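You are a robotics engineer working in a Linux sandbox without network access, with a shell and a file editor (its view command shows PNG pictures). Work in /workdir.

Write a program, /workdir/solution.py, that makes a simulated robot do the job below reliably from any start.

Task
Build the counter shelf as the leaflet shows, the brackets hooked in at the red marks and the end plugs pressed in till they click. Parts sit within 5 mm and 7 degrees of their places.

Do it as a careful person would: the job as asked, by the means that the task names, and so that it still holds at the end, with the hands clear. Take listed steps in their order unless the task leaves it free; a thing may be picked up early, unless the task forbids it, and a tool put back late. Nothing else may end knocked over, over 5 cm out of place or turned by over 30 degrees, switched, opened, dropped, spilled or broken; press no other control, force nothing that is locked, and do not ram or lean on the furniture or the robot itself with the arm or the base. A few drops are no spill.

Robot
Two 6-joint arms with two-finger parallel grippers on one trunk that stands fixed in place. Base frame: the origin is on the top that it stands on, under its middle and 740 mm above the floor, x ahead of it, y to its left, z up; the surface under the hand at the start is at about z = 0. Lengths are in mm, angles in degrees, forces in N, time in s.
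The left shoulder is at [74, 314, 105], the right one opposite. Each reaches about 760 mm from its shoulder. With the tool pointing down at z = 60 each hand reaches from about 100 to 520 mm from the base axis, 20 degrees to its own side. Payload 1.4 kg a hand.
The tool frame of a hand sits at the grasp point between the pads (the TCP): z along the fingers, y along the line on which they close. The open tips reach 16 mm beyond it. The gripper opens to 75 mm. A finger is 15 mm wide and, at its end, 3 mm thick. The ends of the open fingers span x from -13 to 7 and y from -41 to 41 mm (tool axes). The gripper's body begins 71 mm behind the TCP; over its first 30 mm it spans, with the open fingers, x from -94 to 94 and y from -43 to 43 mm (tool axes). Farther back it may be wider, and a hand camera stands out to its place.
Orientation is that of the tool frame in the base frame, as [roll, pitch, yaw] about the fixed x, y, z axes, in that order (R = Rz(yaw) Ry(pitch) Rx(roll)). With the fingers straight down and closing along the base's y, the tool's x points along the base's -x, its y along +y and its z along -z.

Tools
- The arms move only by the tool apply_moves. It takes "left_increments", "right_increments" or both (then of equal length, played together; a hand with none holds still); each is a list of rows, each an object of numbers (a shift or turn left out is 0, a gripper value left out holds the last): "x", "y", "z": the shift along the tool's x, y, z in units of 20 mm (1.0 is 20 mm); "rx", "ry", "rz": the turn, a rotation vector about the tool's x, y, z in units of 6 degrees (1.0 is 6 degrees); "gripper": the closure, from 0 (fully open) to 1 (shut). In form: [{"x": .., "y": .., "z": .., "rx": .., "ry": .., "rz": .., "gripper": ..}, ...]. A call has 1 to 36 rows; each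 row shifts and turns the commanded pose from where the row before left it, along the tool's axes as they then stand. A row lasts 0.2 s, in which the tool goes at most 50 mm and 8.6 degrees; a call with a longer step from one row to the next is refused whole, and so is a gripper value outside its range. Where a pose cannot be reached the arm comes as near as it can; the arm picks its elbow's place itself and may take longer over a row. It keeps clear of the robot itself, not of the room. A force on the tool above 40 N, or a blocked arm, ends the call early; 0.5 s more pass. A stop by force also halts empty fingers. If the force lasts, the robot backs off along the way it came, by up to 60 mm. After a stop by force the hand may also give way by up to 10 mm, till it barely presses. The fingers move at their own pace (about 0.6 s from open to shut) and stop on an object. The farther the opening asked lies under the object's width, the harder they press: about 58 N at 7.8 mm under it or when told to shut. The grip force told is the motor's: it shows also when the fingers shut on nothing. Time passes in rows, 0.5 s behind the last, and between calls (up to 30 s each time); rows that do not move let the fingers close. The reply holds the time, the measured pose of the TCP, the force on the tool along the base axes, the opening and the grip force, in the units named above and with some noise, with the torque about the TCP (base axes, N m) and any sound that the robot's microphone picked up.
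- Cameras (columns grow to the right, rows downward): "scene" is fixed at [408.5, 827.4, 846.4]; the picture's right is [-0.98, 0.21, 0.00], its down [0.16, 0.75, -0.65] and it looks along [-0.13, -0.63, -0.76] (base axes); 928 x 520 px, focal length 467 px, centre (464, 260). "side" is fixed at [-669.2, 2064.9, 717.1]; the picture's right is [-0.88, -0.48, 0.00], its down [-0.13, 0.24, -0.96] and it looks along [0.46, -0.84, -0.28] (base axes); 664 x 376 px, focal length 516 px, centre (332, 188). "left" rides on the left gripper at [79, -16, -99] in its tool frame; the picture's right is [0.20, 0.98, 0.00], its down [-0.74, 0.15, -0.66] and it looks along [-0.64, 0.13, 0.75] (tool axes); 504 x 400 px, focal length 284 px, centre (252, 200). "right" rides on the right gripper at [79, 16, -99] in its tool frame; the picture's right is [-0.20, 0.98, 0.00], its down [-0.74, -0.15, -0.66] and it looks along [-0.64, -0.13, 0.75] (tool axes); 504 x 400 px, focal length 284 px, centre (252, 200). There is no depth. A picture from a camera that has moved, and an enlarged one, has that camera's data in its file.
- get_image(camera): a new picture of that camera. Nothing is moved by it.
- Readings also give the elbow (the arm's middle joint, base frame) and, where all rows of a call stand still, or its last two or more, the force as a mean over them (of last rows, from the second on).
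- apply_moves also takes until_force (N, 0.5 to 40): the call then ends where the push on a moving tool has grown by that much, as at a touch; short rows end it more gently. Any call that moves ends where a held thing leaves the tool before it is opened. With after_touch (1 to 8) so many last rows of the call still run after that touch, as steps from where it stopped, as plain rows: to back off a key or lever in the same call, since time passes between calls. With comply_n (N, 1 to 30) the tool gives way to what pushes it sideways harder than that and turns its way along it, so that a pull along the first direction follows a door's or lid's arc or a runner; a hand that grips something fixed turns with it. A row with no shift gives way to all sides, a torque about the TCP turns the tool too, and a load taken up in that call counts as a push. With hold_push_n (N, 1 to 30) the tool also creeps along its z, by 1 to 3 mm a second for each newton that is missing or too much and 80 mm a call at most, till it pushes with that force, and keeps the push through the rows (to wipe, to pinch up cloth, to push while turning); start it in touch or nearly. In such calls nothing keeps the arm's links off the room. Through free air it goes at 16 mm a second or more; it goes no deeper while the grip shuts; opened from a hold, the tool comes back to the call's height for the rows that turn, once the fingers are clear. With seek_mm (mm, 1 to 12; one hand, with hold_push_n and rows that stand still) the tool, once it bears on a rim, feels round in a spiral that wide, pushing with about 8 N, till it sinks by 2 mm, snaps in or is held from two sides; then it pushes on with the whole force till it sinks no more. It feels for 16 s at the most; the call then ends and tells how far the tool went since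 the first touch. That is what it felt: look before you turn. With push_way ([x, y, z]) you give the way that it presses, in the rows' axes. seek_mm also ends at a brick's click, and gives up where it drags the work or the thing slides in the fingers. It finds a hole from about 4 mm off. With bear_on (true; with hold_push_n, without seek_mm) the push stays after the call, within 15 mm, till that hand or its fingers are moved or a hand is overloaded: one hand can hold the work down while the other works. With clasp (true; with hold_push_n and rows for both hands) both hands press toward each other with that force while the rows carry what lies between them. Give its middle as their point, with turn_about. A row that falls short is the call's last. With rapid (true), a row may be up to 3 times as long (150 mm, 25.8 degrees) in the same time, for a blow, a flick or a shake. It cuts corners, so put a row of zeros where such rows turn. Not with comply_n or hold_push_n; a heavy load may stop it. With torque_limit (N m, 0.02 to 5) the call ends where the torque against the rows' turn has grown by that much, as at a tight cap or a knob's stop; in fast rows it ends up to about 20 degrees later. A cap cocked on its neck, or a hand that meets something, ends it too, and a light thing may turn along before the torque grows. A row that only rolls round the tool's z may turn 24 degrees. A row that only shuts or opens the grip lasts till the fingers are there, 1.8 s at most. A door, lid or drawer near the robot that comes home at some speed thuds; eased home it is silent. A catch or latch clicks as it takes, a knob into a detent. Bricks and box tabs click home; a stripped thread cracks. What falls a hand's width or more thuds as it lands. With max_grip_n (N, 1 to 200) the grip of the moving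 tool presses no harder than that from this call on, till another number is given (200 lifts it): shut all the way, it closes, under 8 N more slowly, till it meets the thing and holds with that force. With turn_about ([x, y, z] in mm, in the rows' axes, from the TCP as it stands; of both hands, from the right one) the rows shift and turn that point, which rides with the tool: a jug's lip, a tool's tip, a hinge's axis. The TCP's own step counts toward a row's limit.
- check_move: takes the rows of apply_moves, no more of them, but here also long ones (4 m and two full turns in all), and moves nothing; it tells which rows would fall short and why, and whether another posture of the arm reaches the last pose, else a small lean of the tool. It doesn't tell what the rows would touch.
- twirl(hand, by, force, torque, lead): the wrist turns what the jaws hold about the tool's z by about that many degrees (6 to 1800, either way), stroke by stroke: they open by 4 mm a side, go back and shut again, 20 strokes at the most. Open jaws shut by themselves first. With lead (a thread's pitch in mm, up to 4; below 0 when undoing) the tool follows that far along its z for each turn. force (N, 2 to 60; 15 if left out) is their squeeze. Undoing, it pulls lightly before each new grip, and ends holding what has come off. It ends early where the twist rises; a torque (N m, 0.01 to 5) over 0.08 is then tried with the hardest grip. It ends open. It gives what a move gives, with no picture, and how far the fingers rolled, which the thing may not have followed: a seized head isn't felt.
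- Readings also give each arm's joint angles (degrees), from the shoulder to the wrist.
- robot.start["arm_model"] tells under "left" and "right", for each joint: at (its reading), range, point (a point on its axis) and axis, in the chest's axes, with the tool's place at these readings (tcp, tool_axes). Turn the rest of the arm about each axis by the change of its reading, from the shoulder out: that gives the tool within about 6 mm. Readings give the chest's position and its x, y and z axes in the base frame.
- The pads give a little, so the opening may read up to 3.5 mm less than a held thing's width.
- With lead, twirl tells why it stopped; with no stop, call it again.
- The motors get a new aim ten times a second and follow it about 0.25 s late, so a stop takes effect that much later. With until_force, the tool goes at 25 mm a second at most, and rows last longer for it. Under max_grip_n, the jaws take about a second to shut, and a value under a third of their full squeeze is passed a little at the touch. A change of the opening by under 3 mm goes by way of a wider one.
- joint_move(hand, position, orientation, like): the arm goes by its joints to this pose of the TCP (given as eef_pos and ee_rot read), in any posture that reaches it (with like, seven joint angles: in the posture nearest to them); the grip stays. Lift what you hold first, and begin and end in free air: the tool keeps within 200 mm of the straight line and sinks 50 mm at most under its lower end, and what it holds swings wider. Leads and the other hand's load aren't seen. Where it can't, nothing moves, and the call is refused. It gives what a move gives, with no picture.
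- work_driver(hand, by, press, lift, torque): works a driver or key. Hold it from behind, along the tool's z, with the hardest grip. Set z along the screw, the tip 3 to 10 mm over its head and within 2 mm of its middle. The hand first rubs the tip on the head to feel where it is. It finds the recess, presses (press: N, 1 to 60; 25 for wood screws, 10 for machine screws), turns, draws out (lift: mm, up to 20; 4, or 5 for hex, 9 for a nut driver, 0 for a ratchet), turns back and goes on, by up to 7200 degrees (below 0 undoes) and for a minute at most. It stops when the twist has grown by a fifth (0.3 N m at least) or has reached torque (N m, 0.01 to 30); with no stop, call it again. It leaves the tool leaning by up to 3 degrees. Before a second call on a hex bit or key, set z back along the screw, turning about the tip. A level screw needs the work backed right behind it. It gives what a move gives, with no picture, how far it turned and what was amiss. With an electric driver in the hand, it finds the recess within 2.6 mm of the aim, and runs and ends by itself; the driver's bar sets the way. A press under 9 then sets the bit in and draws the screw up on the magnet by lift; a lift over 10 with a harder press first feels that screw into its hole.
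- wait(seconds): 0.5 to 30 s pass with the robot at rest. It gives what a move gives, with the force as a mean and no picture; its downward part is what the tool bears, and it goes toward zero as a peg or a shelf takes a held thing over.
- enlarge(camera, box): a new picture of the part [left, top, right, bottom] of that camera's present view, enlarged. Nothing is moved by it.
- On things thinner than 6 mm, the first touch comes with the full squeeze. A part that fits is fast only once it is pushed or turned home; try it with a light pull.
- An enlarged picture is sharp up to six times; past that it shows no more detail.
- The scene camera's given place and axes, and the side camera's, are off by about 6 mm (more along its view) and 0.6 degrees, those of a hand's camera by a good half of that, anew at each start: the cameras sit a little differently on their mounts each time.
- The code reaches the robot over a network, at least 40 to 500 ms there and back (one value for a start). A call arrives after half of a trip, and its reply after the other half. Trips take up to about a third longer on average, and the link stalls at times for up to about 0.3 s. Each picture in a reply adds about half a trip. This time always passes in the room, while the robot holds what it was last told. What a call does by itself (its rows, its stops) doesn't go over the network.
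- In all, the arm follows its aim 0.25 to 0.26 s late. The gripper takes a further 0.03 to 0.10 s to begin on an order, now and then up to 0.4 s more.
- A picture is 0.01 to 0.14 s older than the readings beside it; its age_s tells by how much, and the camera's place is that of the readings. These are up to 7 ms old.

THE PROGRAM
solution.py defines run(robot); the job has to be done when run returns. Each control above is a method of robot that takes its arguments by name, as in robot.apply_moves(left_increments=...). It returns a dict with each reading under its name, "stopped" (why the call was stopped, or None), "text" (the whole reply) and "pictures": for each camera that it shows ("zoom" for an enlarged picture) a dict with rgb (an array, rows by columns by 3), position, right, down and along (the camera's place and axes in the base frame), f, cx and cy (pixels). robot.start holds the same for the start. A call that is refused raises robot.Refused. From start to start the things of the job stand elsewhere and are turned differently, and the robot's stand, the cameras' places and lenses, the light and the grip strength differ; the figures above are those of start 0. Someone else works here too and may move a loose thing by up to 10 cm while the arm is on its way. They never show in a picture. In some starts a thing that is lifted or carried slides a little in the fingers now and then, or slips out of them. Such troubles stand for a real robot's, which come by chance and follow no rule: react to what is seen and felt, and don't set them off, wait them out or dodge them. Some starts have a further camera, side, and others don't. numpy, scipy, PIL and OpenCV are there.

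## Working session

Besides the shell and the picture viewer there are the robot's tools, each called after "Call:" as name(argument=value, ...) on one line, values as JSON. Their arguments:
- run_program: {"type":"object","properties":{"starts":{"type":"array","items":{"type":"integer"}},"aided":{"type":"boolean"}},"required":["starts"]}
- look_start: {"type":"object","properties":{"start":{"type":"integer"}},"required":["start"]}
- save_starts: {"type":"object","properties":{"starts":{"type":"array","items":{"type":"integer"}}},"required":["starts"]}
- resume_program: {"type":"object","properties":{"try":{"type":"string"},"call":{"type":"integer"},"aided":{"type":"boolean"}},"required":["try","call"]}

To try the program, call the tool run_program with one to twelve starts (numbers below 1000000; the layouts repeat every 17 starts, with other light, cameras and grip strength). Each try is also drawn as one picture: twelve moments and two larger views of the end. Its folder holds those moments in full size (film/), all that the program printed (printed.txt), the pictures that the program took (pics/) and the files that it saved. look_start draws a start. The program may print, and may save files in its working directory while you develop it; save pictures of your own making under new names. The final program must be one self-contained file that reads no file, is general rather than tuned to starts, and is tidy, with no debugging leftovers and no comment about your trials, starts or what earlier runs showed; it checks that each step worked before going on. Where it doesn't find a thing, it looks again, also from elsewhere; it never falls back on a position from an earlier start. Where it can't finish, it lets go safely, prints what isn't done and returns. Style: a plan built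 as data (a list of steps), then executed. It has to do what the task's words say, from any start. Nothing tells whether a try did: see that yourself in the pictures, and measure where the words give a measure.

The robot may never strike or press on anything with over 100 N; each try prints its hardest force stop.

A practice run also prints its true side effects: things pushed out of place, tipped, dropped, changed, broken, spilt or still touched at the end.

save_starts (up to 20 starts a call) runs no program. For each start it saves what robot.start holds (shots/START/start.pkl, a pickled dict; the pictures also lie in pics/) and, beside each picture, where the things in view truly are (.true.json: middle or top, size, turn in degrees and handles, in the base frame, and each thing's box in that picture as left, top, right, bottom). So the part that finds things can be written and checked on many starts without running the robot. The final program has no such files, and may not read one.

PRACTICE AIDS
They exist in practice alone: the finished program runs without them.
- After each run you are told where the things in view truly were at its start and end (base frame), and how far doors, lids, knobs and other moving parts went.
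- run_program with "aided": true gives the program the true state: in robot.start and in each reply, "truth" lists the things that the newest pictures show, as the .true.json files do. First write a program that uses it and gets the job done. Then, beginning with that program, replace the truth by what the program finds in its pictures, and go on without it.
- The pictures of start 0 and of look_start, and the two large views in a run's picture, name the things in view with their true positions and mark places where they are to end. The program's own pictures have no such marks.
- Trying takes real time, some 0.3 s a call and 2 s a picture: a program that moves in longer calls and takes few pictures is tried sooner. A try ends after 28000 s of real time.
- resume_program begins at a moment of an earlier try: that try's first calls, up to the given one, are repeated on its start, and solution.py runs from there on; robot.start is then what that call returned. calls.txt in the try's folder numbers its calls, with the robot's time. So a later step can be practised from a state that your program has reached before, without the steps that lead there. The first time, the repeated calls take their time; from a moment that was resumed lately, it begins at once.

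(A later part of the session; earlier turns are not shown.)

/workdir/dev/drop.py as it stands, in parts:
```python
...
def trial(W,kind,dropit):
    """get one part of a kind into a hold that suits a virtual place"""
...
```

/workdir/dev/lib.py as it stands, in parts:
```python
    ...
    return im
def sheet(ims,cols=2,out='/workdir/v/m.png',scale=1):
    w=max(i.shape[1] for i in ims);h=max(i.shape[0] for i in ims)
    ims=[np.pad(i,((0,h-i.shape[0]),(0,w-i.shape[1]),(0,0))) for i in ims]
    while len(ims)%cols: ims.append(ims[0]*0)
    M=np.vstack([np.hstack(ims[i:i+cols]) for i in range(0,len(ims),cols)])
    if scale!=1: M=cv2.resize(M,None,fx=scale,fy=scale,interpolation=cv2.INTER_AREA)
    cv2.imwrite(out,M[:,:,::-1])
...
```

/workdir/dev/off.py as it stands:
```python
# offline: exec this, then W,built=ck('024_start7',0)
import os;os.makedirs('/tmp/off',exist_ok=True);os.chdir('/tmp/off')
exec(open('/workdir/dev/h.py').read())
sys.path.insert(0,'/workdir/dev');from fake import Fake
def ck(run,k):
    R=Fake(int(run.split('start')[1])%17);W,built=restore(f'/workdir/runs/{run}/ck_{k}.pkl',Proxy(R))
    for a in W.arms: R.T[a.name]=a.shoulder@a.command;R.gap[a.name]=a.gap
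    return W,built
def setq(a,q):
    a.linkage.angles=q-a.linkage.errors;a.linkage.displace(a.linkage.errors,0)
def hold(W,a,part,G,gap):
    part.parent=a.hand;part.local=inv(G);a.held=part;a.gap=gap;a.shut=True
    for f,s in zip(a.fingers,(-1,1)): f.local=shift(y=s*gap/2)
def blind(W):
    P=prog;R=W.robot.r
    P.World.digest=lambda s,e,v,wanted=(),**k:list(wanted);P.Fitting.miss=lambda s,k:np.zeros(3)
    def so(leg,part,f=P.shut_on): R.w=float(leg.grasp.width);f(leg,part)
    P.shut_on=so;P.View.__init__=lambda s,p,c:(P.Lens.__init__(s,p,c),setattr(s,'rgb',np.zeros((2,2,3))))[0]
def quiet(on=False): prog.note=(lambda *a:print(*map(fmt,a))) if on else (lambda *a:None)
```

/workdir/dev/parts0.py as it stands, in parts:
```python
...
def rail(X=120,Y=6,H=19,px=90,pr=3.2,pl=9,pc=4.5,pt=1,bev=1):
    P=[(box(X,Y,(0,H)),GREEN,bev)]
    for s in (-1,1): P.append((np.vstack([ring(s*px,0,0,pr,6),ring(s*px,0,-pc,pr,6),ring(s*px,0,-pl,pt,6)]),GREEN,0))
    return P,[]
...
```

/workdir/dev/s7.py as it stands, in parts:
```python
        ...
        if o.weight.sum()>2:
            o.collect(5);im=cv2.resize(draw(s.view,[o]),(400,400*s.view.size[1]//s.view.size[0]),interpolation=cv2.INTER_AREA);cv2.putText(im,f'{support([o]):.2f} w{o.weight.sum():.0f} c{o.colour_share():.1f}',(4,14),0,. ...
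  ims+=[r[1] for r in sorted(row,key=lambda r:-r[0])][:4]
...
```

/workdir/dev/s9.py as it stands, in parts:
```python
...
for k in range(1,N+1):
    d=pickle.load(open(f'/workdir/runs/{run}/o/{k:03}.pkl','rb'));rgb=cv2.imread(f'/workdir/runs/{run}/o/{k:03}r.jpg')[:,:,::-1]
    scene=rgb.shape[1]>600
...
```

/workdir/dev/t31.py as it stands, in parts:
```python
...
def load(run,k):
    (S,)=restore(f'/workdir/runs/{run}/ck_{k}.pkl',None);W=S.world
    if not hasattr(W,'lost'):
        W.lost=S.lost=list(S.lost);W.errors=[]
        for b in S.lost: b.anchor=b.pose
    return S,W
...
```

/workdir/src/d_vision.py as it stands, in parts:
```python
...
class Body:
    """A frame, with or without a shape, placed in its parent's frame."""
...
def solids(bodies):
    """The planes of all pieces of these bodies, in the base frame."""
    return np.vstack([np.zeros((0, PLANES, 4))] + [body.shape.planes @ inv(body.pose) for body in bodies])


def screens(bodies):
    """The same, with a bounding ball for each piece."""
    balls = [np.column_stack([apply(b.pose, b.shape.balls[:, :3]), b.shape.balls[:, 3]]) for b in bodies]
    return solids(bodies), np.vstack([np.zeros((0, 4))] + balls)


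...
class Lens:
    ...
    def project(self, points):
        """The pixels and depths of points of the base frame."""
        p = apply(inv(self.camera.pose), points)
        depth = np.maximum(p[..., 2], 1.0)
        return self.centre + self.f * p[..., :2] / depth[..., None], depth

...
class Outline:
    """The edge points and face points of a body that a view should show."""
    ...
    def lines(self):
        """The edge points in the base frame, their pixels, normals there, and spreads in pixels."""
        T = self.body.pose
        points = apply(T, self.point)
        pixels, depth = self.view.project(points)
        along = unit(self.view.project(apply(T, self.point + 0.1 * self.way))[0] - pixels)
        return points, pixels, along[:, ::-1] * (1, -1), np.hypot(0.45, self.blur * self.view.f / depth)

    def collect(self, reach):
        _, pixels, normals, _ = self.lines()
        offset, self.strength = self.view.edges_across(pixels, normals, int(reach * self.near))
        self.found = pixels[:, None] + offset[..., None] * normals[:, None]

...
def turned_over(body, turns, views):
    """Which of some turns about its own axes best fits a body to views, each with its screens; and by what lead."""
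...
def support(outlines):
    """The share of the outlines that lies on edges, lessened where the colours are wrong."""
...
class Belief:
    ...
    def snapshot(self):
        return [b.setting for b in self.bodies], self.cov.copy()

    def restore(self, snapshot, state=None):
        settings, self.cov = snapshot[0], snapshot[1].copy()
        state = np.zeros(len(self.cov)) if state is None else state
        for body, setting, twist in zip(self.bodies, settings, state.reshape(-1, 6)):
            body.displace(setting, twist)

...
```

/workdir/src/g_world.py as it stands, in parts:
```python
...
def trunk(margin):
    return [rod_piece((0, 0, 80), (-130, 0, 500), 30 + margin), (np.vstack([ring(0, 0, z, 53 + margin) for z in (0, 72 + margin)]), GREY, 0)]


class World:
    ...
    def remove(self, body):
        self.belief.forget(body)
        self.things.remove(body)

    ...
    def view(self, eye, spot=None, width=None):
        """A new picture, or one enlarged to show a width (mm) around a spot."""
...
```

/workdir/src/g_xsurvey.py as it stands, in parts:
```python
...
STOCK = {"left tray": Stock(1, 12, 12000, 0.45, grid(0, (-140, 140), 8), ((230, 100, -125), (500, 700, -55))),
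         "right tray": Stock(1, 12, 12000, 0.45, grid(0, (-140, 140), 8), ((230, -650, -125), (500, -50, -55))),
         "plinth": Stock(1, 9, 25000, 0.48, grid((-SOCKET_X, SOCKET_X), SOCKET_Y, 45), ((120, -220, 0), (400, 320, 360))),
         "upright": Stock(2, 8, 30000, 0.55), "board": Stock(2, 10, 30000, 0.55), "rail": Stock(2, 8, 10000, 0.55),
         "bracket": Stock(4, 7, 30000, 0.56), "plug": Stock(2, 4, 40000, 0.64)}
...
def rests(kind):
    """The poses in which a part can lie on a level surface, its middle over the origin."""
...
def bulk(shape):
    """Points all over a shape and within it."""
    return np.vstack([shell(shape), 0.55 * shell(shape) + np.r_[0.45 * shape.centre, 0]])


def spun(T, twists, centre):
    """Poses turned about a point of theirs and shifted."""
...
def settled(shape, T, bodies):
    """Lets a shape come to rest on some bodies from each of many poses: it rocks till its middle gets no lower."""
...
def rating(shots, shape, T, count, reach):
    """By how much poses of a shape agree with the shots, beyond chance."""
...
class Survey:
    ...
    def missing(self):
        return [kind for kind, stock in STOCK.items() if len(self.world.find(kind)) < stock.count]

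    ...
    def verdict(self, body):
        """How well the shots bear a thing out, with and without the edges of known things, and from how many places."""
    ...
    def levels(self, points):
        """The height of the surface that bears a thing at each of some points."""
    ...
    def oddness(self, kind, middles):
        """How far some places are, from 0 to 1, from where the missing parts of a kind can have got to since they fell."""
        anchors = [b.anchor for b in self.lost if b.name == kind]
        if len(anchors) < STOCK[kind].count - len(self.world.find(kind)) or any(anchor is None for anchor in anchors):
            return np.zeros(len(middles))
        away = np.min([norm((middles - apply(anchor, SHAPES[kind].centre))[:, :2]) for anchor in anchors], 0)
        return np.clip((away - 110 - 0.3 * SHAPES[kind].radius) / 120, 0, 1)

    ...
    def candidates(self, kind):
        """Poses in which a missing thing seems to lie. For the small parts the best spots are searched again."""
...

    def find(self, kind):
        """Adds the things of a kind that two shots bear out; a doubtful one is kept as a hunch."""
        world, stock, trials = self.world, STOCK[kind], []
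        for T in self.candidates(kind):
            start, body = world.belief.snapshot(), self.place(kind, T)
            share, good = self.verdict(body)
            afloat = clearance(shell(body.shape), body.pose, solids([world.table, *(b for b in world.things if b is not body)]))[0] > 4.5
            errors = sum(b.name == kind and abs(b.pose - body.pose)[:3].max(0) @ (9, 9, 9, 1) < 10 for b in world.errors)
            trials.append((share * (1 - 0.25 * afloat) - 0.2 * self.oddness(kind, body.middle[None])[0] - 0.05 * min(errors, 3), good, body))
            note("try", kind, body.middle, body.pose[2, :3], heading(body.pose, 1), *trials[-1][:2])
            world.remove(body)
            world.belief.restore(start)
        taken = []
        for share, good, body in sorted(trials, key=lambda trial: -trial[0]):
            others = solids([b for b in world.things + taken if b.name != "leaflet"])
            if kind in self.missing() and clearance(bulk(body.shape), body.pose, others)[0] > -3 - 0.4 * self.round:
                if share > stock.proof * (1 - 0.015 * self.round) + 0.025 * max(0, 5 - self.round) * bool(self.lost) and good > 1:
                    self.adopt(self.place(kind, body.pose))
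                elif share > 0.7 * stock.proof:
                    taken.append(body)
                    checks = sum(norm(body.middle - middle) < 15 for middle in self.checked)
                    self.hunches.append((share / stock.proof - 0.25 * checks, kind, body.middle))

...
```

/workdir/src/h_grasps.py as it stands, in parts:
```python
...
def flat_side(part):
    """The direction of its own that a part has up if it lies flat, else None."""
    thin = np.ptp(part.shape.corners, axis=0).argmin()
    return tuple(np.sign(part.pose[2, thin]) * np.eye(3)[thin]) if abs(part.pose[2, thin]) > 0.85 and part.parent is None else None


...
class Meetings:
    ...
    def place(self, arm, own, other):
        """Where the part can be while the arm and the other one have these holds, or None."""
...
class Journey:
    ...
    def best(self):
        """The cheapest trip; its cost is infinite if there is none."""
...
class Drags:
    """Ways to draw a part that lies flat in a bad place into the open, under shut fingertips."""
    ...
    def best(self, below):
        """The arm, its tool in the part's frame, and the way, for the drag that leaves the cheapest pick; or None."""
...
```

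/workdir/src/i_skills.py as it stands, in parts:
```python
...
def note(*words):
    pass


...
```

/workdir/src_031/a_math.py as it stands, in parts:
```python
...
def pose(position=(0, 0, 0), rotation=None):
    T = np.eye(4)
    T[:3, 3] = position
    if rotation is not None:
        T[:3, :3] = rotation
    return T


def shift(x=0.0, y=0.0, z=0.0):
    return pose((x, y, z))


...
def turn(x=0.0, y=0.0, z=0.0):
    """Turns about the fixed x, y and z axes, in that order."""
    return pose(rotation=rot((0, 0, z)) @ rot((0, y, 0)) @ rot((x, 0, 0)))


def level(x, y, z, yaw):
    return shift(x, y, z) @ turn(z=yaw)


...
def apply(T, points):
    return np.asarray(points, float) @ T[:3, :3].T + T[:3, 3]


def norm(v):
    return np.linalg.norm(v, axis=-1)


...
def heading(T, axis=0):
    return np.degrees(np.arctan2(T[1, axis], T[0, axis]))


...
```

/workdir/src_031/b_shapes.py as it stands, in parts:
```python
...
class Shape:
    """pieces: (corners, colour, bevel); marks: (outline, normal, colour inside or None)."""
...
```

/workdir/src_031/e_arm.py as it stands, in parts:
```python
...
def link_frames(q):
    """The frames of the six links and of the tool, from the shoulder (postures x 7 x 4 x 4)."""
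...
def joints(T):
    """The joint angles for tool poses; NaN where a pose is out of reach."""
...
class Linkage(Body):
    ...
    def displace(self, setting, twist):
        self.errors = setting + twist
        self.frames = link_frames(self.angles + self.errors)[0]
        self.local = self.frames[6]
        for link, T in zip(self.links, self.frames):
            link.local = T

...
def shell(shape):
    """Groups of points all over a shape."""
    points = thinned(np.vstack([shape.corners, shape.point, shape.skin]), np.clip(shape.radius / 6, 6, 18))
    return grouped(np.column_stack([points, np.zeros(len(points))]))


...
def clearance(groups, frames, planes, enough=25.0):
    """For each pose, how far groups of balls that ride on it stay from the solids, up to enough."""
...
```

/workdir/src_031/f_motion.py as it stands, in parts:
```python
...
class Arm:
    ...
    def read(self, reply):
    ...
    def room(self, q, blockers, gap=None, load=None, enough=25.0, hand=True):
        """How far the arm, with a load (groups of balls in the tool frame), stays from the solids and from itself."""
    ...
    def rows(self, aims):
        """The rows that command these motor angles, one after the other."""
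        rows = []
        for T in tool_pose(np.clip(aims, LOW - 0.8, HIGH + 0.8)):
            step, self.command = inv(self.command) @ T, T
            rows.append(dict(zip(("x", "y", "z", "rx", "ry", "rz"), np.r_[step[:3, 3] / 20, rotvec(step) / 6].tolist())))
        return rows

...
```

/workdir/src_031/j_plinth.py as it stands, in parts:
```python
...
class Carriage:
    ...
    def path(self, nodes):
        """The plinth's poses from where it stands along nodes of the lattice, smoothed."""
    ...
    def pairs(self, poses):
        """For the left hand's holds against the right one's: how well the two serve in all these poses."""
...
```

```bash
cd /workdir; cat > dev/rp.py <<'E'
def rep(n,*pairs):
    import glob
    (p,)=glob.glob(f'/workdir/src/{n}*.py');t=open(p).read()
    for a,b in zip(pairs[::2],pairs[1::2]):
        assert t.count(a)==1,(n,a,t.count(a));t=t.replace(a,b)
    open(p,'w').write(t)
E
cat > /tmp/e2.py <<'E'
import sys;sys.path.insert(0,'/workdir/dev');from rp import rep
rep('g_x','''            turns = [(0, 0, 0, 0, 0, angle) for angle in (90, 180) for _ in leaders]
            T = np.vstack([T, spun(np.tile(T[leaders], (2, 1, 1)), np.array(turns, float), shape.centre)])
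''','''            T = np.vstack([T, *(T[leaders[:2 + 20 // len(likenesses(shape))], None] @ likenesses(shape))])
''',
'''def search(shots''','''@functools.cache
def likenesses(shape):
    """The turns of a shape that leave it looking much the same."""
    middle = shape.skin.mean(0)
    axes = np.linalg.eigh(np.cov(shape.skin.T))[1] if shape.radius > 30 else np.eye(3)
    size = np.ptp(shape.corners @ axes, axis=0)
    turns = [R for R in Rotation.create_group("O").as_matrix() if np.trace(R) < 2.9 and (abs(R) @ size / size).max() < 1.4]
    return np.array([pose(middle, axes @ R @ axes.T) @ shift(*-middle) for R in turns])


def search(shots''',
'''turned_over(body, BOARD_TURNS,''','''turned_over(body, FLIPS[kind],''')
rep('c_','''BOARD_TURNS = [shift(z=BOARD / 2) @ turn(x=x) @ turn(z=z) @ shift(z=-BOARD / 2) for x in (0, 180) for z in (0, 180)]
''','''FLIPS = {"board": [shift(z=BOARD / 2) @ turn(x=x) @ turn(z=z) @ shift(z=-BOARD / 2) for x in (0, 180) for z in (0, 180)],
         "rail": [np.eye(4), shift(z=20) @ turn(x=180)]}
''')
rep('i_','''    if part.name == "board" and part.anchor is not None:
        T, lead = turned_over(part, BOARD_TURNS,''','''    if part.name in FLIPS and part.anchor is not None:
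        T, lead = turned_over(part, FLIPS[part.name],''')
rep('g_x','over = rail.pose @ shift(z=20) @ turn(x=180)','over = rail.pose @ FLIPS["rail"][1]')
E
python3 /tmp/e2.py; grep -n "def pose" -A4 src/a_math.py | head; cat > /tmp/t.py <<'E'
__name__='x';exec(open('/workdir/dev/t31.py').read())
print([(k,len(likenesses(s))) for k,s in SHAPES.items()])
for run,k,kind in (('031_start14','s6_692','upright'),('031_start4','s3_543','rail')):
    S,W=load(run,k);print(S.missing(),[b.name for b in S.lost])
    for T in S.candidates(kind)[:1]:
        quiet(True);b=S.place(kind,T);quiet();print(b.middle,[(o.name,round(float(clearance(bulk(b.shape),b.pose,solids([o]))[0]),1)) for o in W.things if o is not b and clearance(bulk(b.shape),b.pose,solids([o]))[0]<5])
E
export OMP_NUM_THREADS=1; python3 /tmp/t.py &  python3 dev/t31.py 031 1:s1 7:s8 14:s1 4:s1 2:s1 2>&1 | cut -c1-170; wait
```

```text
29:def pose(position=(0, 0, 0), rotation=None):
30-    T = np.eye(4)
31-    T[:3, 3] = position
32-    if rotation is not None:
33-        T[:3, :3] = rotation
[('plinth', 3), ('upright', 7), ('bracket', 3), ('board', 3), ('rail', 3), ('plug', 23), ('left tray', 3), ('right tray', 3), ('leaflet', 7)]
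['upright'] ['upright']
[357.18 116.53  10.71] [('left tray', 2.4), ('rail', -4.6)]
['plug'] ['rail']
pegs [-0.5 0.5]
[393.07 252.37  30.3 ] [('rail', -4.6)]
1: s1_120 bracket r 1 true 180 | 9mm/t20/0.50/2 8mm/t19/0.49/2 138mm/t11/0.38/1 | near 9mm/t20/0.50/2  5s
7: s8_534 bracket r 1 true 177 | 10mm/t22/0.39/2 9mm/t22/0.39/2 28mm/t12/0.34/0 | near 10mm/t22/0.39/2  6s
7: s8_545 bracket r 3 true 177 | 9mm/t20/0.55/2 25mm/t9/0.48/3 36mm/t148/0.30/1 | near 9mm/t20/0.55/2  9s
14 s1_69 plug r 1 true 90 | 8mm/t0/0.55/2 67mm/t22/0.24/0 | near 8mm/t0/0.55/2  4s
14 s1_80 plug r 3 true 90 | 5mm/t0/0.52/2 6mm/t0/0.50/2 | near 5mm/t0/0.52/2  5s
4: s1_280 plug r 1 true 56 | 122mm/t8/0.34/0 156mm/t24/0.31/0 8mm/t52/0.27/0 | near 8mm/t52/0.27/0  5s
4: s1_289 plug r 3 true 56 | 8mm/t54/0.52/3 76mm/t12/0.34/1 61mm/t19/0.34/0 | near 8mm/t54/0.52/3  5s
2: s1_83 board r 1 true 170 | 12mm/t2/0.57/2 153mm/t2/0.27/2 | near 12mm/t2/0.57/2  3s
```

```bash
cd /workdir; cat > /tmp/t.py <<'E'
__name__='x';exec(open('/workdir/dev/t31.py').read())
ims=[]
for run,k,kind in (('031_start7','s8_545','bracket'),('031_start14','s1_80','plug'),('031_start2','s1_83','board')):
    S,W=load(run,k);T=S.candidates(kind)[0];b=S.place(kind,T);best=[]
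    for sh in S.shots:
        o=Outline(sh.view,b,screens(W.things+sh.robot),400)
        if len(o.point)>20:
            o.collect(5);(px,),(d,)=sh.view.project([b.middle]);r=1.15*b.shape.radius*sh.view.f/d+6
            M=np.float32([[130/r,0,130-px[0]*130/r],[0,130/r,130-px[1]*130/r]]);im=cv2.warpAffine(sh.view.rgb,M,(260,260),flags=cv2.INTER_CUBIC)
            for p in o.lines()[1][::3]: cv2.circle(im,tuple(int(v) for v in M@np.r_[p,1]),1,(0,255,255),-1)
            cv2.putText(im,f'{support([o]):.2f}',(3,14),0,.5,(255,255,0));best.append((r,im))
    ims.append(np.hstack(([im for r,im in sorted(best,key=lambda t:-t[0])]+[np.zeros((260,260,3),np.uint8)]*4)[:4]))
    P=b.pose;W.remove(b);sc=[]
    for L in likenesses(SHAPES[kind])[:8]:
        st=W.belief.snapshot();c=S.place(kind,P@L);sc.append((round(np.degrees(np.arccos(c.pose[2,2]))),round(S.verdict(c)[0],2)));W.remove(c);W.belief.restore(st)
    print(sc)
cv2.imwrite('/workdir/v/m.png',np.vstack(ims)[:,:,::-1])
E
export OMP_NUM_THREADS=1; python3 /tmp/t.py
```

```text
[(162, 0.27), (1, 0.21), (175, 0.73)]
[(167, 0.32), (168, 0.34), (12, 0.51), (92, 0.34), (79, 0.36), (79, 0.36), (86, 0.38), (102, 0.2)]
[(173, 0.43), (169, 0.39), (11, 0.45)]
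```

View /workdir/v/m.png

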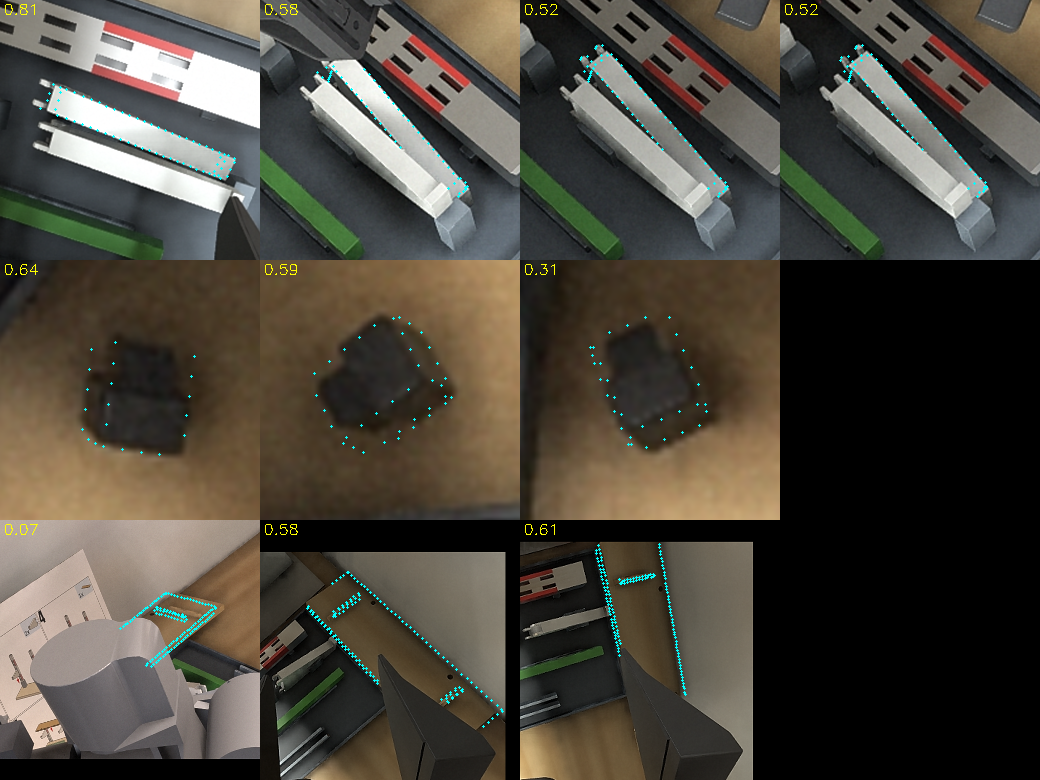

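```bash
cd /workdir; cat > /tmp/t.py <<'E'
__name__='x';exec(open('/workdir/dev/t31.py').read())
S,W=load('031_start14','s1_80');kind='plug';T0=S.candidates(kind)[0];sh=SHAPES[kind];m=apply(T0,sh.centre)
print([np.round(r[2,:3],2) for r in rests(kind)])
for r in rests(kind):
    n=3000;T=spun(np.tile(r,(n,1,1)),np.c_[RANDOM.normal(m[:2],3,(n,2)),np.zeros((n,3)),RANDOM.uniform(0,360,n)],sh.centre)
    out=[]
    for reach in (3,1):
        sc=rating(S.shots,sh,T,100,reach);out.append(round(sc.max(),2))
    st=W.belief.snapshot();t=time.process_time();c=S.place(kind,T[sc.argmax()]);print(np.round(r[2,:3],1),out,np.round(S.verdict(c),2),np.round(c.pose[2,:3],1),f'{time.process_time()-t:.2f}s');W.remove(c);W.belief.restore(st)
E
export OMP_NUM_THREADS=1; python3 /tmp/t.py
```

```text
[array([0., 0., 1.]), array([1., 0., 0.]), array([0.92, 0.  , 0.39]), array([0., 1., 0.]), array([0.  , 0.92, 0.39]), array([ 0.,  0., -1.]), array([ 0.  , -0.92,  0.39]), array([ 0., -1.,  0.]), array([-0.92,  0.  ,  0.39]), array([-1.,  0.,  0.])]
[0. 0. 1.] [np.float64(0.2), np.float64(0.12)] [0.52 2.  ] [ 0. -0.  1.] 0.12s
[1. 0. 0.] [np.float64(0.15), np.float64(0.12)] [0.66 3.  ] [ 1. -0.  0.] 0.12s
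[0.9 0.  0.4] [np.float64(0.16), np.float64(0.08)] [0.46 3.  ] [ 0.9 -0.   0.4] 0.12s
[0. 1. 0.] [np.float64(0.14), np.float64(0.07)] [0.38 0.  ] [-0.  1.  0.] 0.11s
[0.  0.9 0.4] [np.float64(0.17), np.float64(0.1)] [0.47 2.  ] [0.  0.9 0.4] 0.12s
[ 0.  0. -1.] [np.float64(0.19), np.float64(0.09)] [0.31 0.  ] [-0. -0. -1.] 0.12s
[ 0.  -0.9  0.4] [np.float64(0.17), np.float64(0.09)] [0.47 2.  ] [ 0.  -0.9  0.4] 0.12s
[ 0. -1.  0.] [np.float64(0.14), np.float64(0.07)] [0.4 1. ] [ 0. -1.  0.] 0.12s
[-0.9  0.   0.4] [np.float64(0.15), np.float64(0.08)] [0.45 2.  ] [-0.9  0.   0.4] 0.13s
[-1.  0.  0.] [np.float64(0.16), np.float64(0.11)] [0.66 3.  ] [-1.  0.  0.] 0.12s
```

```bash
cd /workdir; cat > /tmp/e3.py <<'E'
import sys;sys.path.insert(0,'/workdir/dev');from rp import rep
t=open('/workdir/src/g_xsurvey.py').read()
a=t.index('    def find(self, kind):');b=t.index('        taken = []')
t=t[:a]+'''    def trial(self, kind, T):
        """How well a thing at a pose is borne out and how likely it is there, from how many places, and the thing as fitted."""
        world = self.world
        start, body = world.belief.snapshot(), self.place(kind, T)
        share, good = self.verdict(body)
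        world.remove(body)
        world.belief.restore(start)
        share *= 1 - 0.25 * (clearance(shell(body.shape), body.pose, solids([world.table, *world.things]))[0] > 4.5)
        errors = sum(b.name == kind and abs(b.pose - body.pose)[:3].max(0) @ (9, 9, 9, 1) < 10 for b in world.errors)
        share -= 0.2 * self.oddness(kind, body.middle[None])[0] + 0.05 * min(errors, 3)
        note("try", kind, body.middle, body.pose[2, :3], heading(body.pose, 1), share, good)
        return share, good, body

    def rivals(self, body):
        """Other poses in which a thing would look much the same."""
        shape = body.shape
        yield from body.pose @ likenesses(shape) if body.name in ("bracket", "upright") else ()
        for rest in rests(body.name) if body.name in ("bracket", "plug") else ():
            places = RANDOM.normal(body.middle, 2 + 0.05 * shape.radius, (1500, 3))
            twists = np.c_[places[:, :2], self.levels(places), 0 * places[:, :2], RANDOM.uniform(0, 360, 1500)]
            T = spun(np.tile(rest, (1500, 1, 1)), twists, shape.centre)
            yield T[rating(self.shots, shape, T, 70, 1.5).argmax()]

    def find(self, kind):
        """Adds the things of a kind that two shots bear out; a doubtful one is kept as a hunch."""
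        world, stock, spots = self.world, STOCK[kind], []
        trials = sorted((self.trial(kind, T) for T in self.candidates(kind)), key=lambda trial: -trial[0])
        for share, _, body in list(trials):
            if len(spots) <= stock.count - len(world.find(kind)) and all(norm(body.middle - spot) > 20 for spot in spots):
                spots.append(body.middle)
                trials += [self.trial(kind, T) for T in self.rivals(body)] if 0.36 < share < 0.8 else []
'''+t[b:]
open('/workdir/src/g_xsurvey.py','w').write(t)
E
python3 /tmp/e3.py; export OMP_NUM_THREADS=1; (python3 dev/t31.py 031 1:s1 7:s8 14:s1 4:s1 2>&1 | cut -c1-170) & for s in 1 5 6 7 0 2 9 4 14; do grep " leg \| gap \| low \| rub " runs/031_start$s/log.txt | awk -v s=$s '/ leg /{f=$(NF-2);w=$(NF-3);sp=$(NF-1);l=""} / low | rub /{l=l" "$3":"$6} / gap /{ if (f<0.0) print s,"t"$1,"firm",f,"w",w,"sp",sp,l,"gap",$4; f=1}'; done; wait
```

```text
1 t160 firm -0.41 w 19.72 sp 7.00  low:-0.6 gap 19.60
1 t515 firm -0.25 w 19.72 sp 18.00  low:0.1 gap 20.20
1 t815 firm -0.20 w 37.82 sp 18.00  low:1.2 gap 39.00
5 t541 firm -0.28 w 19.72 sp 18.00  low:-0.8 gap 23.00
5 t679 firm -0.03 w 26.96 sp 18.00  low:-0.3 gap 28.50
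6 t455 firm -0.65 w 19.72 sp 11.00  low:-0.4 gap 0.00
0 t207 firm -0.76 w 56.00 sp 18.00  low:-0.6 gap 0.00
0 t570 firm -0.43 w 9.20 sp 93.00  low:-3.1 rub:0.3 gap 9.30
2 t241 firm -0.58 w 9.20 sp 93.00  low:0.3 rub:-1.0 gap 15.30
9 t204 firm -0.82 w 9.20 sp 93.00  low:4.3 rub:5.6 gap 8.50
9 t610 firm -0.31 w 9.20 sp 93.00  low:-5.1 rub:-5.3 gap 0.00
9 t711 firm -0.22 w 9.20 sp 93.00  low:-8.1 rub:-7.6 gap 0.00
14 t840 firm -0.85 w 20 sp 11.00  low:-5.3 gap 0.00
14 t1016 firm -0.41 w 20 sp 18.00  low:-2.3 gap 20.40
1: s1_120 bracket r 1 true 180 | 2mm/t177/0.61/2 2mm/t176/0.60/2 9mm/t20/0.50/2 | near 2mm/t177/0.61/2  7s
7: s8_534 bracket r 1 true 177 | 5mm/t174/0.57/3 9mm/t20/0.41/2 10mm/t22/0.39/2 | near 5mm/t174/0.57/3  6s
7: s8_545 bracket r 3 true 177 | 5mm/t176/0.69/4 12mm/t175/0.55/4 9mm/t19/0.53/2 | near 5mm/t176/0.69/4 FOUND 15s
14 s1_69 plug r 1 true 90 | 8mm/t90/0.67/2 8mm/t90/0.67/2 7mm/t0/0.56/2 | near 8mm/t90/0.67/2  5s
14 s1_80 plug r 3 true 90 | 7mm/t90/0.65/3 8mm/t90/0.63/3 6mm/t0/0.59/3 | near 7mm/t90/0.65/3  6s
4: s1_280 plug r 1 true 56 | 8mm/t63/0.46/1 8mm/t55/0.46/1 10mm/t65/0.43/1 | near 8mm/t63/0.46/1  7s
4: s1_289 plug r 3 true 56 | 8mm/t53/0.50/3 8mm/t55/0.50/3 7mm/t61/0.49/3 | near 8mm/t53/0.50/3  11s
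```

```bash
cd /workdir; cat > /tmp/e4.py <<'E'
import sys;sys.path.insert(0,'/workdir/dev');from rp import rep
rep('h_','if overlap > 2.5 and','if overlap > 4.5 and')
rep('k_','drawing = trip.taking > 1.5 and flat_side(part) and Drags(world, part).best(trip.taking - 0.5)','drawing = trip.taking > 1.9 + 0.25 * world.setbacks and flat_side(part) and Drags(world, part).best(trip.taking - 0.7)')
E
python3 /tmp/e4.py; grep -v "try \|CHECKP" runs/031_start6/log.txt | awk '($1>=506 && $1<=561)' | cut -c1-150 | grep -v "pic.*scene" | head -24; grep "^22[46] " runs/031_start6/text.txt | sed 's/| right.*//' | cut -c1-420; grep -n "def links\|LINKS\|def room" -A3 src/e_arm.py src/f_motion.py | head -40
```

```text
  506 c217     mv r 22 lag [1.2 0.8 0.7 1.5 0.2 1.4] F [0.8 0.7 -1.7]
  506 c217 [603.3 395.3 6.9] inf inf []
  506 c217 [603.3 395.3 6.9] inf inf []
  506 c217 [603.3 395.3 6.9] inf inf []
  506 c220 TRUTH [((313.0, -243.0, 35.0), -90.0, 0), ((313.0, 383.0, 35.0), -90.0, 0), ((468.0, -243.0, 35.0), -90.0, 0), ((606.0, 411.0, 7.0), 52.0, 
  506 c220 drag left [0.2 -0.0 -1.0] [603.3 395.3 6.9] [-24.5 -20.6 0.0]
  518 c223     mv l 22 lag [0.2 -1.1 0.9 -0.9 0.5 -1.4] F [-5.2 -0.5 -2.0]
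  518 c224   pic75 left 0.3s lef0.7 upr0.8 pli0.9 rai0.9 *bra0.8
  521 c226 STOPPED apply_moves stopped in row 7 (left hand): the arm was blocked (forearm on something outside); the commanded pose is now the measure
  521 c226     mv l 17 lag [0.2 -1.0 2.2 -0.4 -0.4 0.3] F [-0.4 0.6 0.5]
  521 c226 FAILED stopped in row 7 (left hand): the arm was blocked (forearm on something outside); the commanded pose is now the measured one
  521 c226    why Failed [''] ['action', 'fetch', 'drag', 'hover', 'glide', 'play', 'play']
  525 c229     mv l 9 lag [-0.1 0.5 0.7 0.0 0.1 -0.1] F [2.4 1.1 0.3]
  531 c231     mv l 22 lag [-1.3 0.4 -0.8 1.4 0.2 1.1] F [0.8 0.4 1.9]
  532 c234   pic77 left 0.0s  MISS left tray MISS right tray MISS plinth
  532 c235   pic78 right 0.0s  MISS left tray MISS right tray MISS plinth
  532 c235 ===== x 4
  532 c235 [603.7 395.4 6.5] inf inf []
  532 c235 [603.7 395.4 6.5] inf inf []
  532 c235 [603.7 395.4 6.5] inf inf []
  532 c238 TRUTH [((313.0, -243.0, 35.0), -90.0, 0), ((313.0, 383.0, 35.0), -90.0, 0), ((468.0, -243.0, 35.0), -90.0, 0), ((606.0, 411.0, 7.0), 52.0, 
  532 c238 drag left [0.6 0.1 -0.8] [603.7 395.4 6.5] [-12.3 -10.3 0.0]
  543 c241     mv l 16 lag [0.3 -1.1 0.9 2.0 1.3 0.9] F [-3.5 -1.5 -0.5]
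  543 c242   pic79 left 0.3s lef0.8 boa0.9 rai0.9 *bra0.7 *bra0.7 *bra0.7
224 get_image taken
226 apply_moves clock: 521.1 | left_eef_pos: [591.2, 409.3, 43.8] | left_ee_rot: [170.9, -0.6, 78.6] | left_ft_force: [-0.4, 0.6, 0.5] | left_torque: [-0.03, 0.01, 0.0] | left_finger_gap: 0.0 | left_finger_force: 45.1 | left_joint angles: [-8.0, 56.2, 0.0, 41.1, 73.9, 87.5, -109.3] | left_elbow: [296.9, 332.9, 252.1] 
src/e_arm.py:8:LINKS = [np.eye(4), shift(20), shift(z=264) @ turn(y=-90), shift(245, 0, 60), shift(74), np.eye(4)]
src/e_arm.py-9-TOOL = turn(y=90) @ shift(44, 0, 166.3)
src/e_arm.py-10-WEIGHTS = [(1, (0, 0, 132), 13.7), (2, (120, 0, 55), 9.8), (3, (45, 0, 20), 4.4), (4, (10, 0, 0), 3.9), (6, (-35, 0, -110), 7.4)]
src/e_arm.py-11-FLEX = np.array([0, 0.05, 0.06, 0.44, 0.66, 0])                 # degrees per N m, not read by the motors
--
src/e_arm.py:28:        frames[:, k] = T = T @ LINKS[k] @ R
src/e_arm.py-29-    frames[:, 6] = T @ TOOL
src/e_arm.py-30-    return frames
src/e_arm.py-31-
--
src/f_motion.py:107:    def room(self, q, blockers, gap=None, load=None, enough=25.0, hand=True):
src/f_motion.py-108-        """How far the arm, with a load (groups of balls in the tool frame), stays from the solids and from itself."""
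src/f_motion.py-109-        frames = self.base.pose @ link_frames(q)
src/f_motion.py-110-        hand = self.hand_balls(self.gap if gap is None else gap) if hand else self.balls[6]
```

```bash
cd /workdir; sed -n 105,124p src/f_motion.py; grep -n "rod_piece\|self.balls" src/e_arm.py src/f_motion.py | cut -c1-220 | head -12
```

```text
        return np.vstack([self.balls[6], shell(PALM), *fingers])

    def room(self, q, blockers, gap=None, load=None, enough=25.0, hand=True):
        """How far the arm, with a load (groups of balls in the tool frame), stays from the solids and from itself."""
        frames = self.base.pose @ link_frames(q)
        hand = self.hand_balls(self.gap if gap is None else gap) if hand else self.balls[6]
        hand = hand if load is None else np.vstack([hand, load])
        rooms = [clearance(hand, frames[:, 6], blockers, enough)]
        rooms += [clearance(self.balls[k], frames[:, k], blockers, enough) for k in range(1, 5)]
        rooms += [(clearance(balls, np.linalg.solve(frames[:, k], frames[:, 6]), self.links[k].shape.planes) - 5) * enough / 13
                  for k, balls in enumerate((hand, hand, load)) if balls is not None]
        rooms.append(clearance(hand, frames[:, 6], FEET.planes) * enough / 13)
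        return np.min(rooms, 0)

    def apart(self, q, ghost, gap, enough=40.0):
        """How far the arm stays from the other arm's ghost; links count as bulkier than they are, as the robot wants."""
        frames = self.base.pose @ link_frames(q)
        balls = self.hand_balls(gap)
        rooms = [clearance(balls, frames[:, 6], solids(ghost[:4]), enough), clearance(balls, frames[:, 6], solids(ghost[4:]), enough + 22) - 22]
        return np.min(rooms + [clearance(self.balls[k], frames[:, k], solids(ghost), enough + 22) - 22 for k in range(1, 5)], 0)
src/e_arm.py:114:def rod_piece(a, b, radius):
src/f_motion.py:20:        self.links = [Body("link", Shape([rod_piece(*r[1:]) for r in rods(side) if r[0] == k]), parent=self.base) for k in range(5)]
src/f_motion.py:24:        self.wrist = Body("link", Shape([rod_piece(*r[1:]) for r in rods(side) if r[0] == 6]), parent=self.hand)
src/f_motion.py:25:        self.balls = {}
src/f_motion.py:28:            self.balls.setdefault(link, []).extend([*c, radius] for c in centres)
src/f_motion.py:29:        self.balls = {link: grouped(np.array(balls, float)) for link, balls in self.balls.items()}
src/f_motion.py:105:        return np.vstack([self.balls[6], shell(PALM), *fingers])
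src/f_motion.py:110:        hand = self.hand_balls(self.gap if gap is None else gap) if hand else self.balls[6]
src/f_motion.py:113:        rooms += [clearance(self.balls[k], frames[:, k], blockers, enough) for k in range(1, 5)]
src/f_motion.py:124:        return np.min(rooms + [clearance(self.balls[k], frames[:, k], solids(ghost), enough + 22) - 22 for k in range(1, 5)], 0)
```

```bash
cd /workdir; grep -n "def rods" -A9 src/e_arm.py | cut -c1-200; cat > /tmp/t.py <<'E'
__name__='x';exec(open('/workdir/dev/t31.py').read())
S,W=load('031_start6','s0_213') if os.path.exists('/workdir/runs/031_start6/ck_s0_213.pkl') else (None,None)
a=W.arms[0];print(a.q,a.motors,apply(W.room.pose,W.room.shape.pieces[0][0]).min(0))
m=np.array([-8.0,56.2,41.1,73.9,87.5,-109.3]);print(inspect.getsource(type(a).read) if 0 else '')
a.linkage.angles=a.linkage.angles*0+joints(inv(a.shoulder)@pose((591.2,409.3,43.8),Rotation.from_euler('xyz',(170.9,-.6,78.6),degrees=True).as_matrix()));a.linkage.displace(a.linkage.errors,0)
F=a.base.pose@link_frames(a.q[None]);print(a.hand.pose[:3,3],[(k,round(float(clearance(a.balls[k],F[:,k],solids([W.room]),80.)[0]),1)) for k in (1,2,3,4,6)])
W.lost.clear();b=W.add('bracket',level(0,0,0,0),(1,1))
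E
export OMP_NUM_THREADS=1; python3 /tmp/t.py 2>&1 | tail -4
```

```text
106:def rods(side):
107-    """The arm's bulk: (link, one end, other end, radius); link 6 is the tool."""
108-    return [(0, (0, 0, -70), (10, 0, 0), 46), (1, (0, 0, 0), (0, 0, 264), 44), (2, (0, 0, 0), (55, 0, 55), 50),
109-            (2, (45, 0, 58), (245, 0, 60), 38), (3, (0, 0, 0), (70, 0, 35), 38), (4, (0, 0, 0), (30, 0, 0), 33),
110-            (6, (-44, 0, -115), (-44, 0, -165), 31), (6, (-82, 0, -90), (-82, 0, -100), 15),
111-            (6, (-5, -8 * side, -121), (70, -18 * side, -121), 11), (6, (85, -18 * side, -107), (89, -18 * side, -111), 18)]
112-
113-
114-def rod_piece(a, b, radius):
115-    a, b = np.array(a, float), np.array(b, float)
[  34.33   40.3    46.76   83.15  -36.17 -109.37] [  34.6    40.35   46.91   83.18  -36.03 -107.05] [  636.75 -1200.       0.  ]

[589.62 397.25  54.06] [(1, 80.0), (2, 61.4), (3, 14.6), (4, 47.3), (6, 45.3)]
```

```bash
cd /workdir; cat > /tmp/e5.py <<'E'
import sys;sys.path.insert(0,'/workdir/dev');from rp import rep
rep('g_w','''        self.room = Body("room", Shape([(corners, GREY, 0) for corners in (box((wall, wall + 80), 1200, (0, 900)), *unexplored)] + trunk(0)))
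''','''        """Higher up, where the wrists come, the wall is given a wider berth."""
        boxes = [box((wall, wall + 80), 1200, (0, 900)), box((wall - 18, wall), 1200, (170, 900)), *unexplored]
        self.room = Body("room", Shape([(corners, GREY, 0) for corners in boxes] + trunk(0)))
''')
E
python3 /tmp/e5.py; grep "COMPARE" runs/031_start{5,6}/log.txt | cut -c1-250; awk '$1<230' runs/031_start5/log.txt | grep "try bracket" | sed 's/\[/ /g;s/\]/ /g' | awk '$5>540{print $1,$5,$6,$7,"up",$10,$12,$13}' | sort -k1n -k7nr | awk '!s[$1 int($3/200)]++' | head -20;  awk '$1<191' runs/031_start6/log.txt | grep "try bracket" | sed 's/\[/ /g;s/\]/ /g' | awk '$12>.5{print $1,$5,$6,$7,"up",$10,$12,$13}' | sort -k1n -k7nr | awk '!s[$1 int($3/50)]++' | tail -8
```

```text
runs/031_start5/log.txt:  229 c70 COMPARE lef9/0 upr10/0 boa9/0 rig1/0 upr1/1 boa1/1 lea7/1 rai11/2 rai45/1 bra8/0 pli8/0 plu9/2 bra1/1 plu4/2 bra10/0
runs/031_start5/log.txt: 1069 c454 COMPARE lef6/0 upr7/0 boa7/0 rig4/1 upr4/1 boa3/0 lea7/1 rai6/1 rai41/0 pli5/1 plu7/2 bra4/0 plu3/4 bra7/0 bra3/66
runs/031_start5/log.txt: 1244 c518 COMPARE lef6/0 upr6/1 boa7/0 rig4/1 upr4/1 boa4/1 lea7/1 rai6/1 rai41/0 pli5/1 plu6/2 bra5/0 plu4/4 bra6/1 bra3/66 bra350/32
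runs/031_start6/log.txt:  190 c71 COMPARE lef19/1 upr19/1 boa19/1 rig4/0 upr3/1 boa5/0 lea25/0 bra3/1 bra3/1 pli3/0 rai19/1 rai5/1 bra18/1 plu18/0 plu4/1 bra91/168
176 572.8 401.0 12.1 up 0.9 0.73 3
212 584.5 -239.5 7.6 up 0.0 0.26 2
229 584.4 -243.0 13.7 up 0.0 0.49 1
47 471.7 -240.1 35.9 up 1.0 0.80 2
47 308.7 359.8 35.6 up 1.0 0.78 1
78 307.0 365.4 39.0 up 1.0 0.78 2
143 468.0 -275.0 36.7 up 1.0 0.57 1
172 313.4 -276.5 35.0 up 1.0 0.51 1
190 330.5 294.5 14.6 up -0.1 0.54 3
```

```bash
cd /workdir; cat > dev/crop.py <<'E'
# crop.py run first last x y z radius [run ...] -> rows of crops in v/m.png
import sys,pickle,cv2,numpy as np,os
a=sys.argv[1:];rows=[];N=8;S=170
while a:
    run,lo,hi=a[0],int(a[1]),int(a[2]);p=np.array(a[3:6],float);R=float(a[6]);a=a[7:];row=[]
    for k in range(lo,hi+1):
        f=f'/workdir/runs/{run}/o/{k:03}'
        if not os.path.exists(f+'.pkl'): continue
        d=pickle.load(open(f+'.pkl','rb'));q=np.linalg.inv(d['C'])@np.r_[p,1];im=cv2.imread(f+os.environ.get('O','r')+'.jpg')
        if q[2]<10: continue
        px=d['c']+d['f']*q[:2]/q[2];r=R*d['f']/q[2]
        if 0<px[0]<im.shape[1] and 0<px[1]<im.shape[0]:
            s=S/2/r;c=cv2.warpAffine(im,np.float32([[s,0,S/2-px[0]*s],[0,s,S/2-px[1]*s]]),(S,S),flags=cv2.INTER_AREA);cv2.putText(c,f"{k} {d['f']/q[2]:.1f}",(2,12),0,.45,(0,255,255));row.append(c)
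    row=[row[int(i)] for i in np.linspace(0,len(row)-1,min(N,len(row)))] if row else []
    rows.append(np.hstack(row+[np.zeros((S,S,3),np.uint8)]*(N-len(row))))
cv2.imwrite('/workdir/v/m.png',np.vstack(rows))
E
for s in 5 6; do grep -B1000 -m1 "SURVEY" runs/031_start$s/log.txt | grep -o "pic[0-9]*" | tail -1; done; python3 dev/crop.py 031_start5 1 42 586 -236 7 90 031_start6 1 42 603 390 7 90 031_start5 1 20 401 -293 24 150
```

```text
pic26
pic27
```

View /workdir/v/m.png

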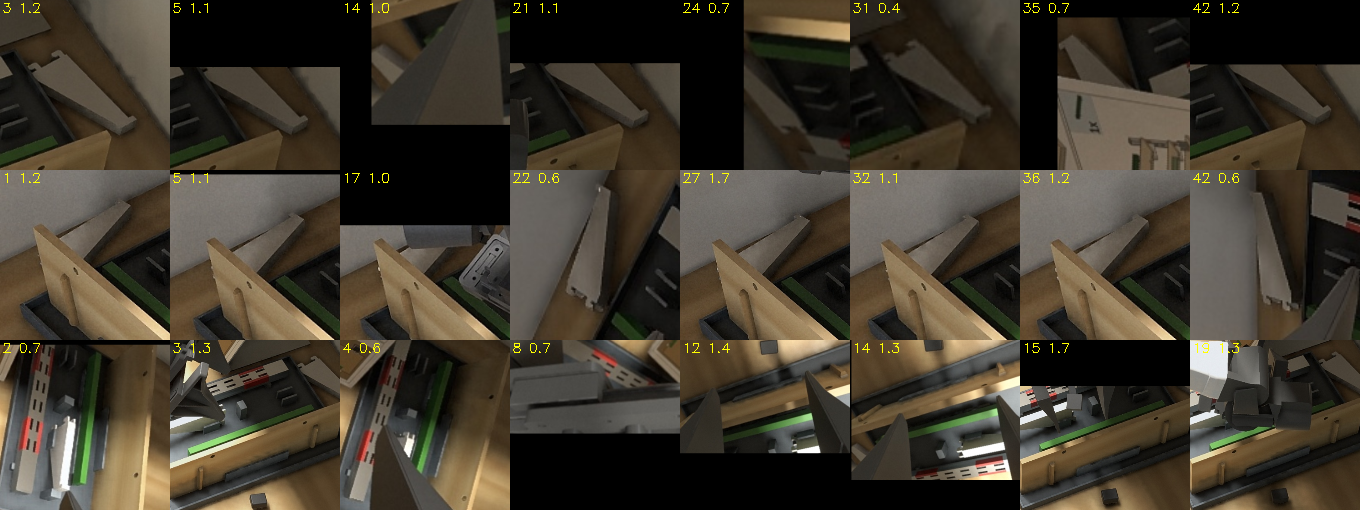

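```bash
cd /workdir; cat > /tmp/t.py <<'E'
import cv2,pickle,numpy as np
for run,ks,p,w in (('031_start5',(3,5,21,42),(586,-236,14),(610,-290,0)),('031_start6',(1,22,27,42),(603,400,14),(570,380,0))):
  for k in ks:
    f=f'/workdir/runs/{run}/o/{k:03}';d=pickle.load(open(f+'.pkl','rb'));im=cv2.GaussianBlur(cv2.imread(f+'r.jpg')[:,:,::-1].astype(np.float32),(0,0),1.2);L=np.log(im+8)
    s=L[...,0]-L[...,2];out=[]
    for P in (p,w):
        q=np.linalg.inv(d['C'])@np.r_[P,1];u,v=(d['c']+d['f']*q[:2]/q[2]).astype(int).clip(0,np.array(im.shape[1::-1])-1);out+=[im[v,u].astype(int),round(float(s[v,u]),2)]
    print(run[-1],k,*out,'pct',np.percentile(s,(10,50,75,90)).round(2),'dark',np.clip((np.percentile(L[...,1],90)-.6-np.log(out[0][1]+8))/.4,0,1).round(1))
E
python3 /tmp/t.py; awk '$1<230' runs/031_start5/log.txt | grep "try rail" | cut -c1-100 | head -8
```

```text
5 3 [91 82 68] 0.26 [92 83 71] 0.24 pct [0.06 0.23 0.53 0.66] dark 0.7
5 5 [75 67 56] 0.26 [78 72 60] 0.23 pct [0.08 0.42 0.58 0.66] dark 1.0
5 21 [76 68 57] 0.25 [49 45 36] 0.26 pct [0.08 0.37 0.59 0.66] dark 1.0
5 42 [77 69 58] 0.25 [45 41 34] 0.24 pct [0.07 0.39 0.56 0.66] dark 1.0
6 1 [119  98  74] 0.44 [35 48 25] 0.25 pct [-0.02  0.3   0.51  0.6 ] dark 0.3
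6 22 [104  95  86] 0.17 [45 33 19] 0.68 pct [0.02 0.19 0.42 0.53] dark 0.3
6 27 [114 106  95] 0.17 [49 36 22] 0.64 pct [-0.04  0.14  0.41  0.56] dark 0.1
6 42 [105  96  87] 0.17 [40 32 20] 0.56 pct [0.02 0.19 0.41 0.49] dark 0.2
   53 c28 try rail [408.8 -297.2 14.4] [0.0 -0.0 1.0] 91.27 0.69 2
   53 c28 try rail [400.5 442.7 14.7] [-0.0 -0.0 1.0] -93.23 0.84 2
   53 c28 try rail [357.7 -294.6 19.1] [0.0 0.0 1.0] -89.73 0.74 3
   53 c28 try rail [474.8 428.8 23.7] [0.0 -0.0 1.0] 85.51 0.44 1
```

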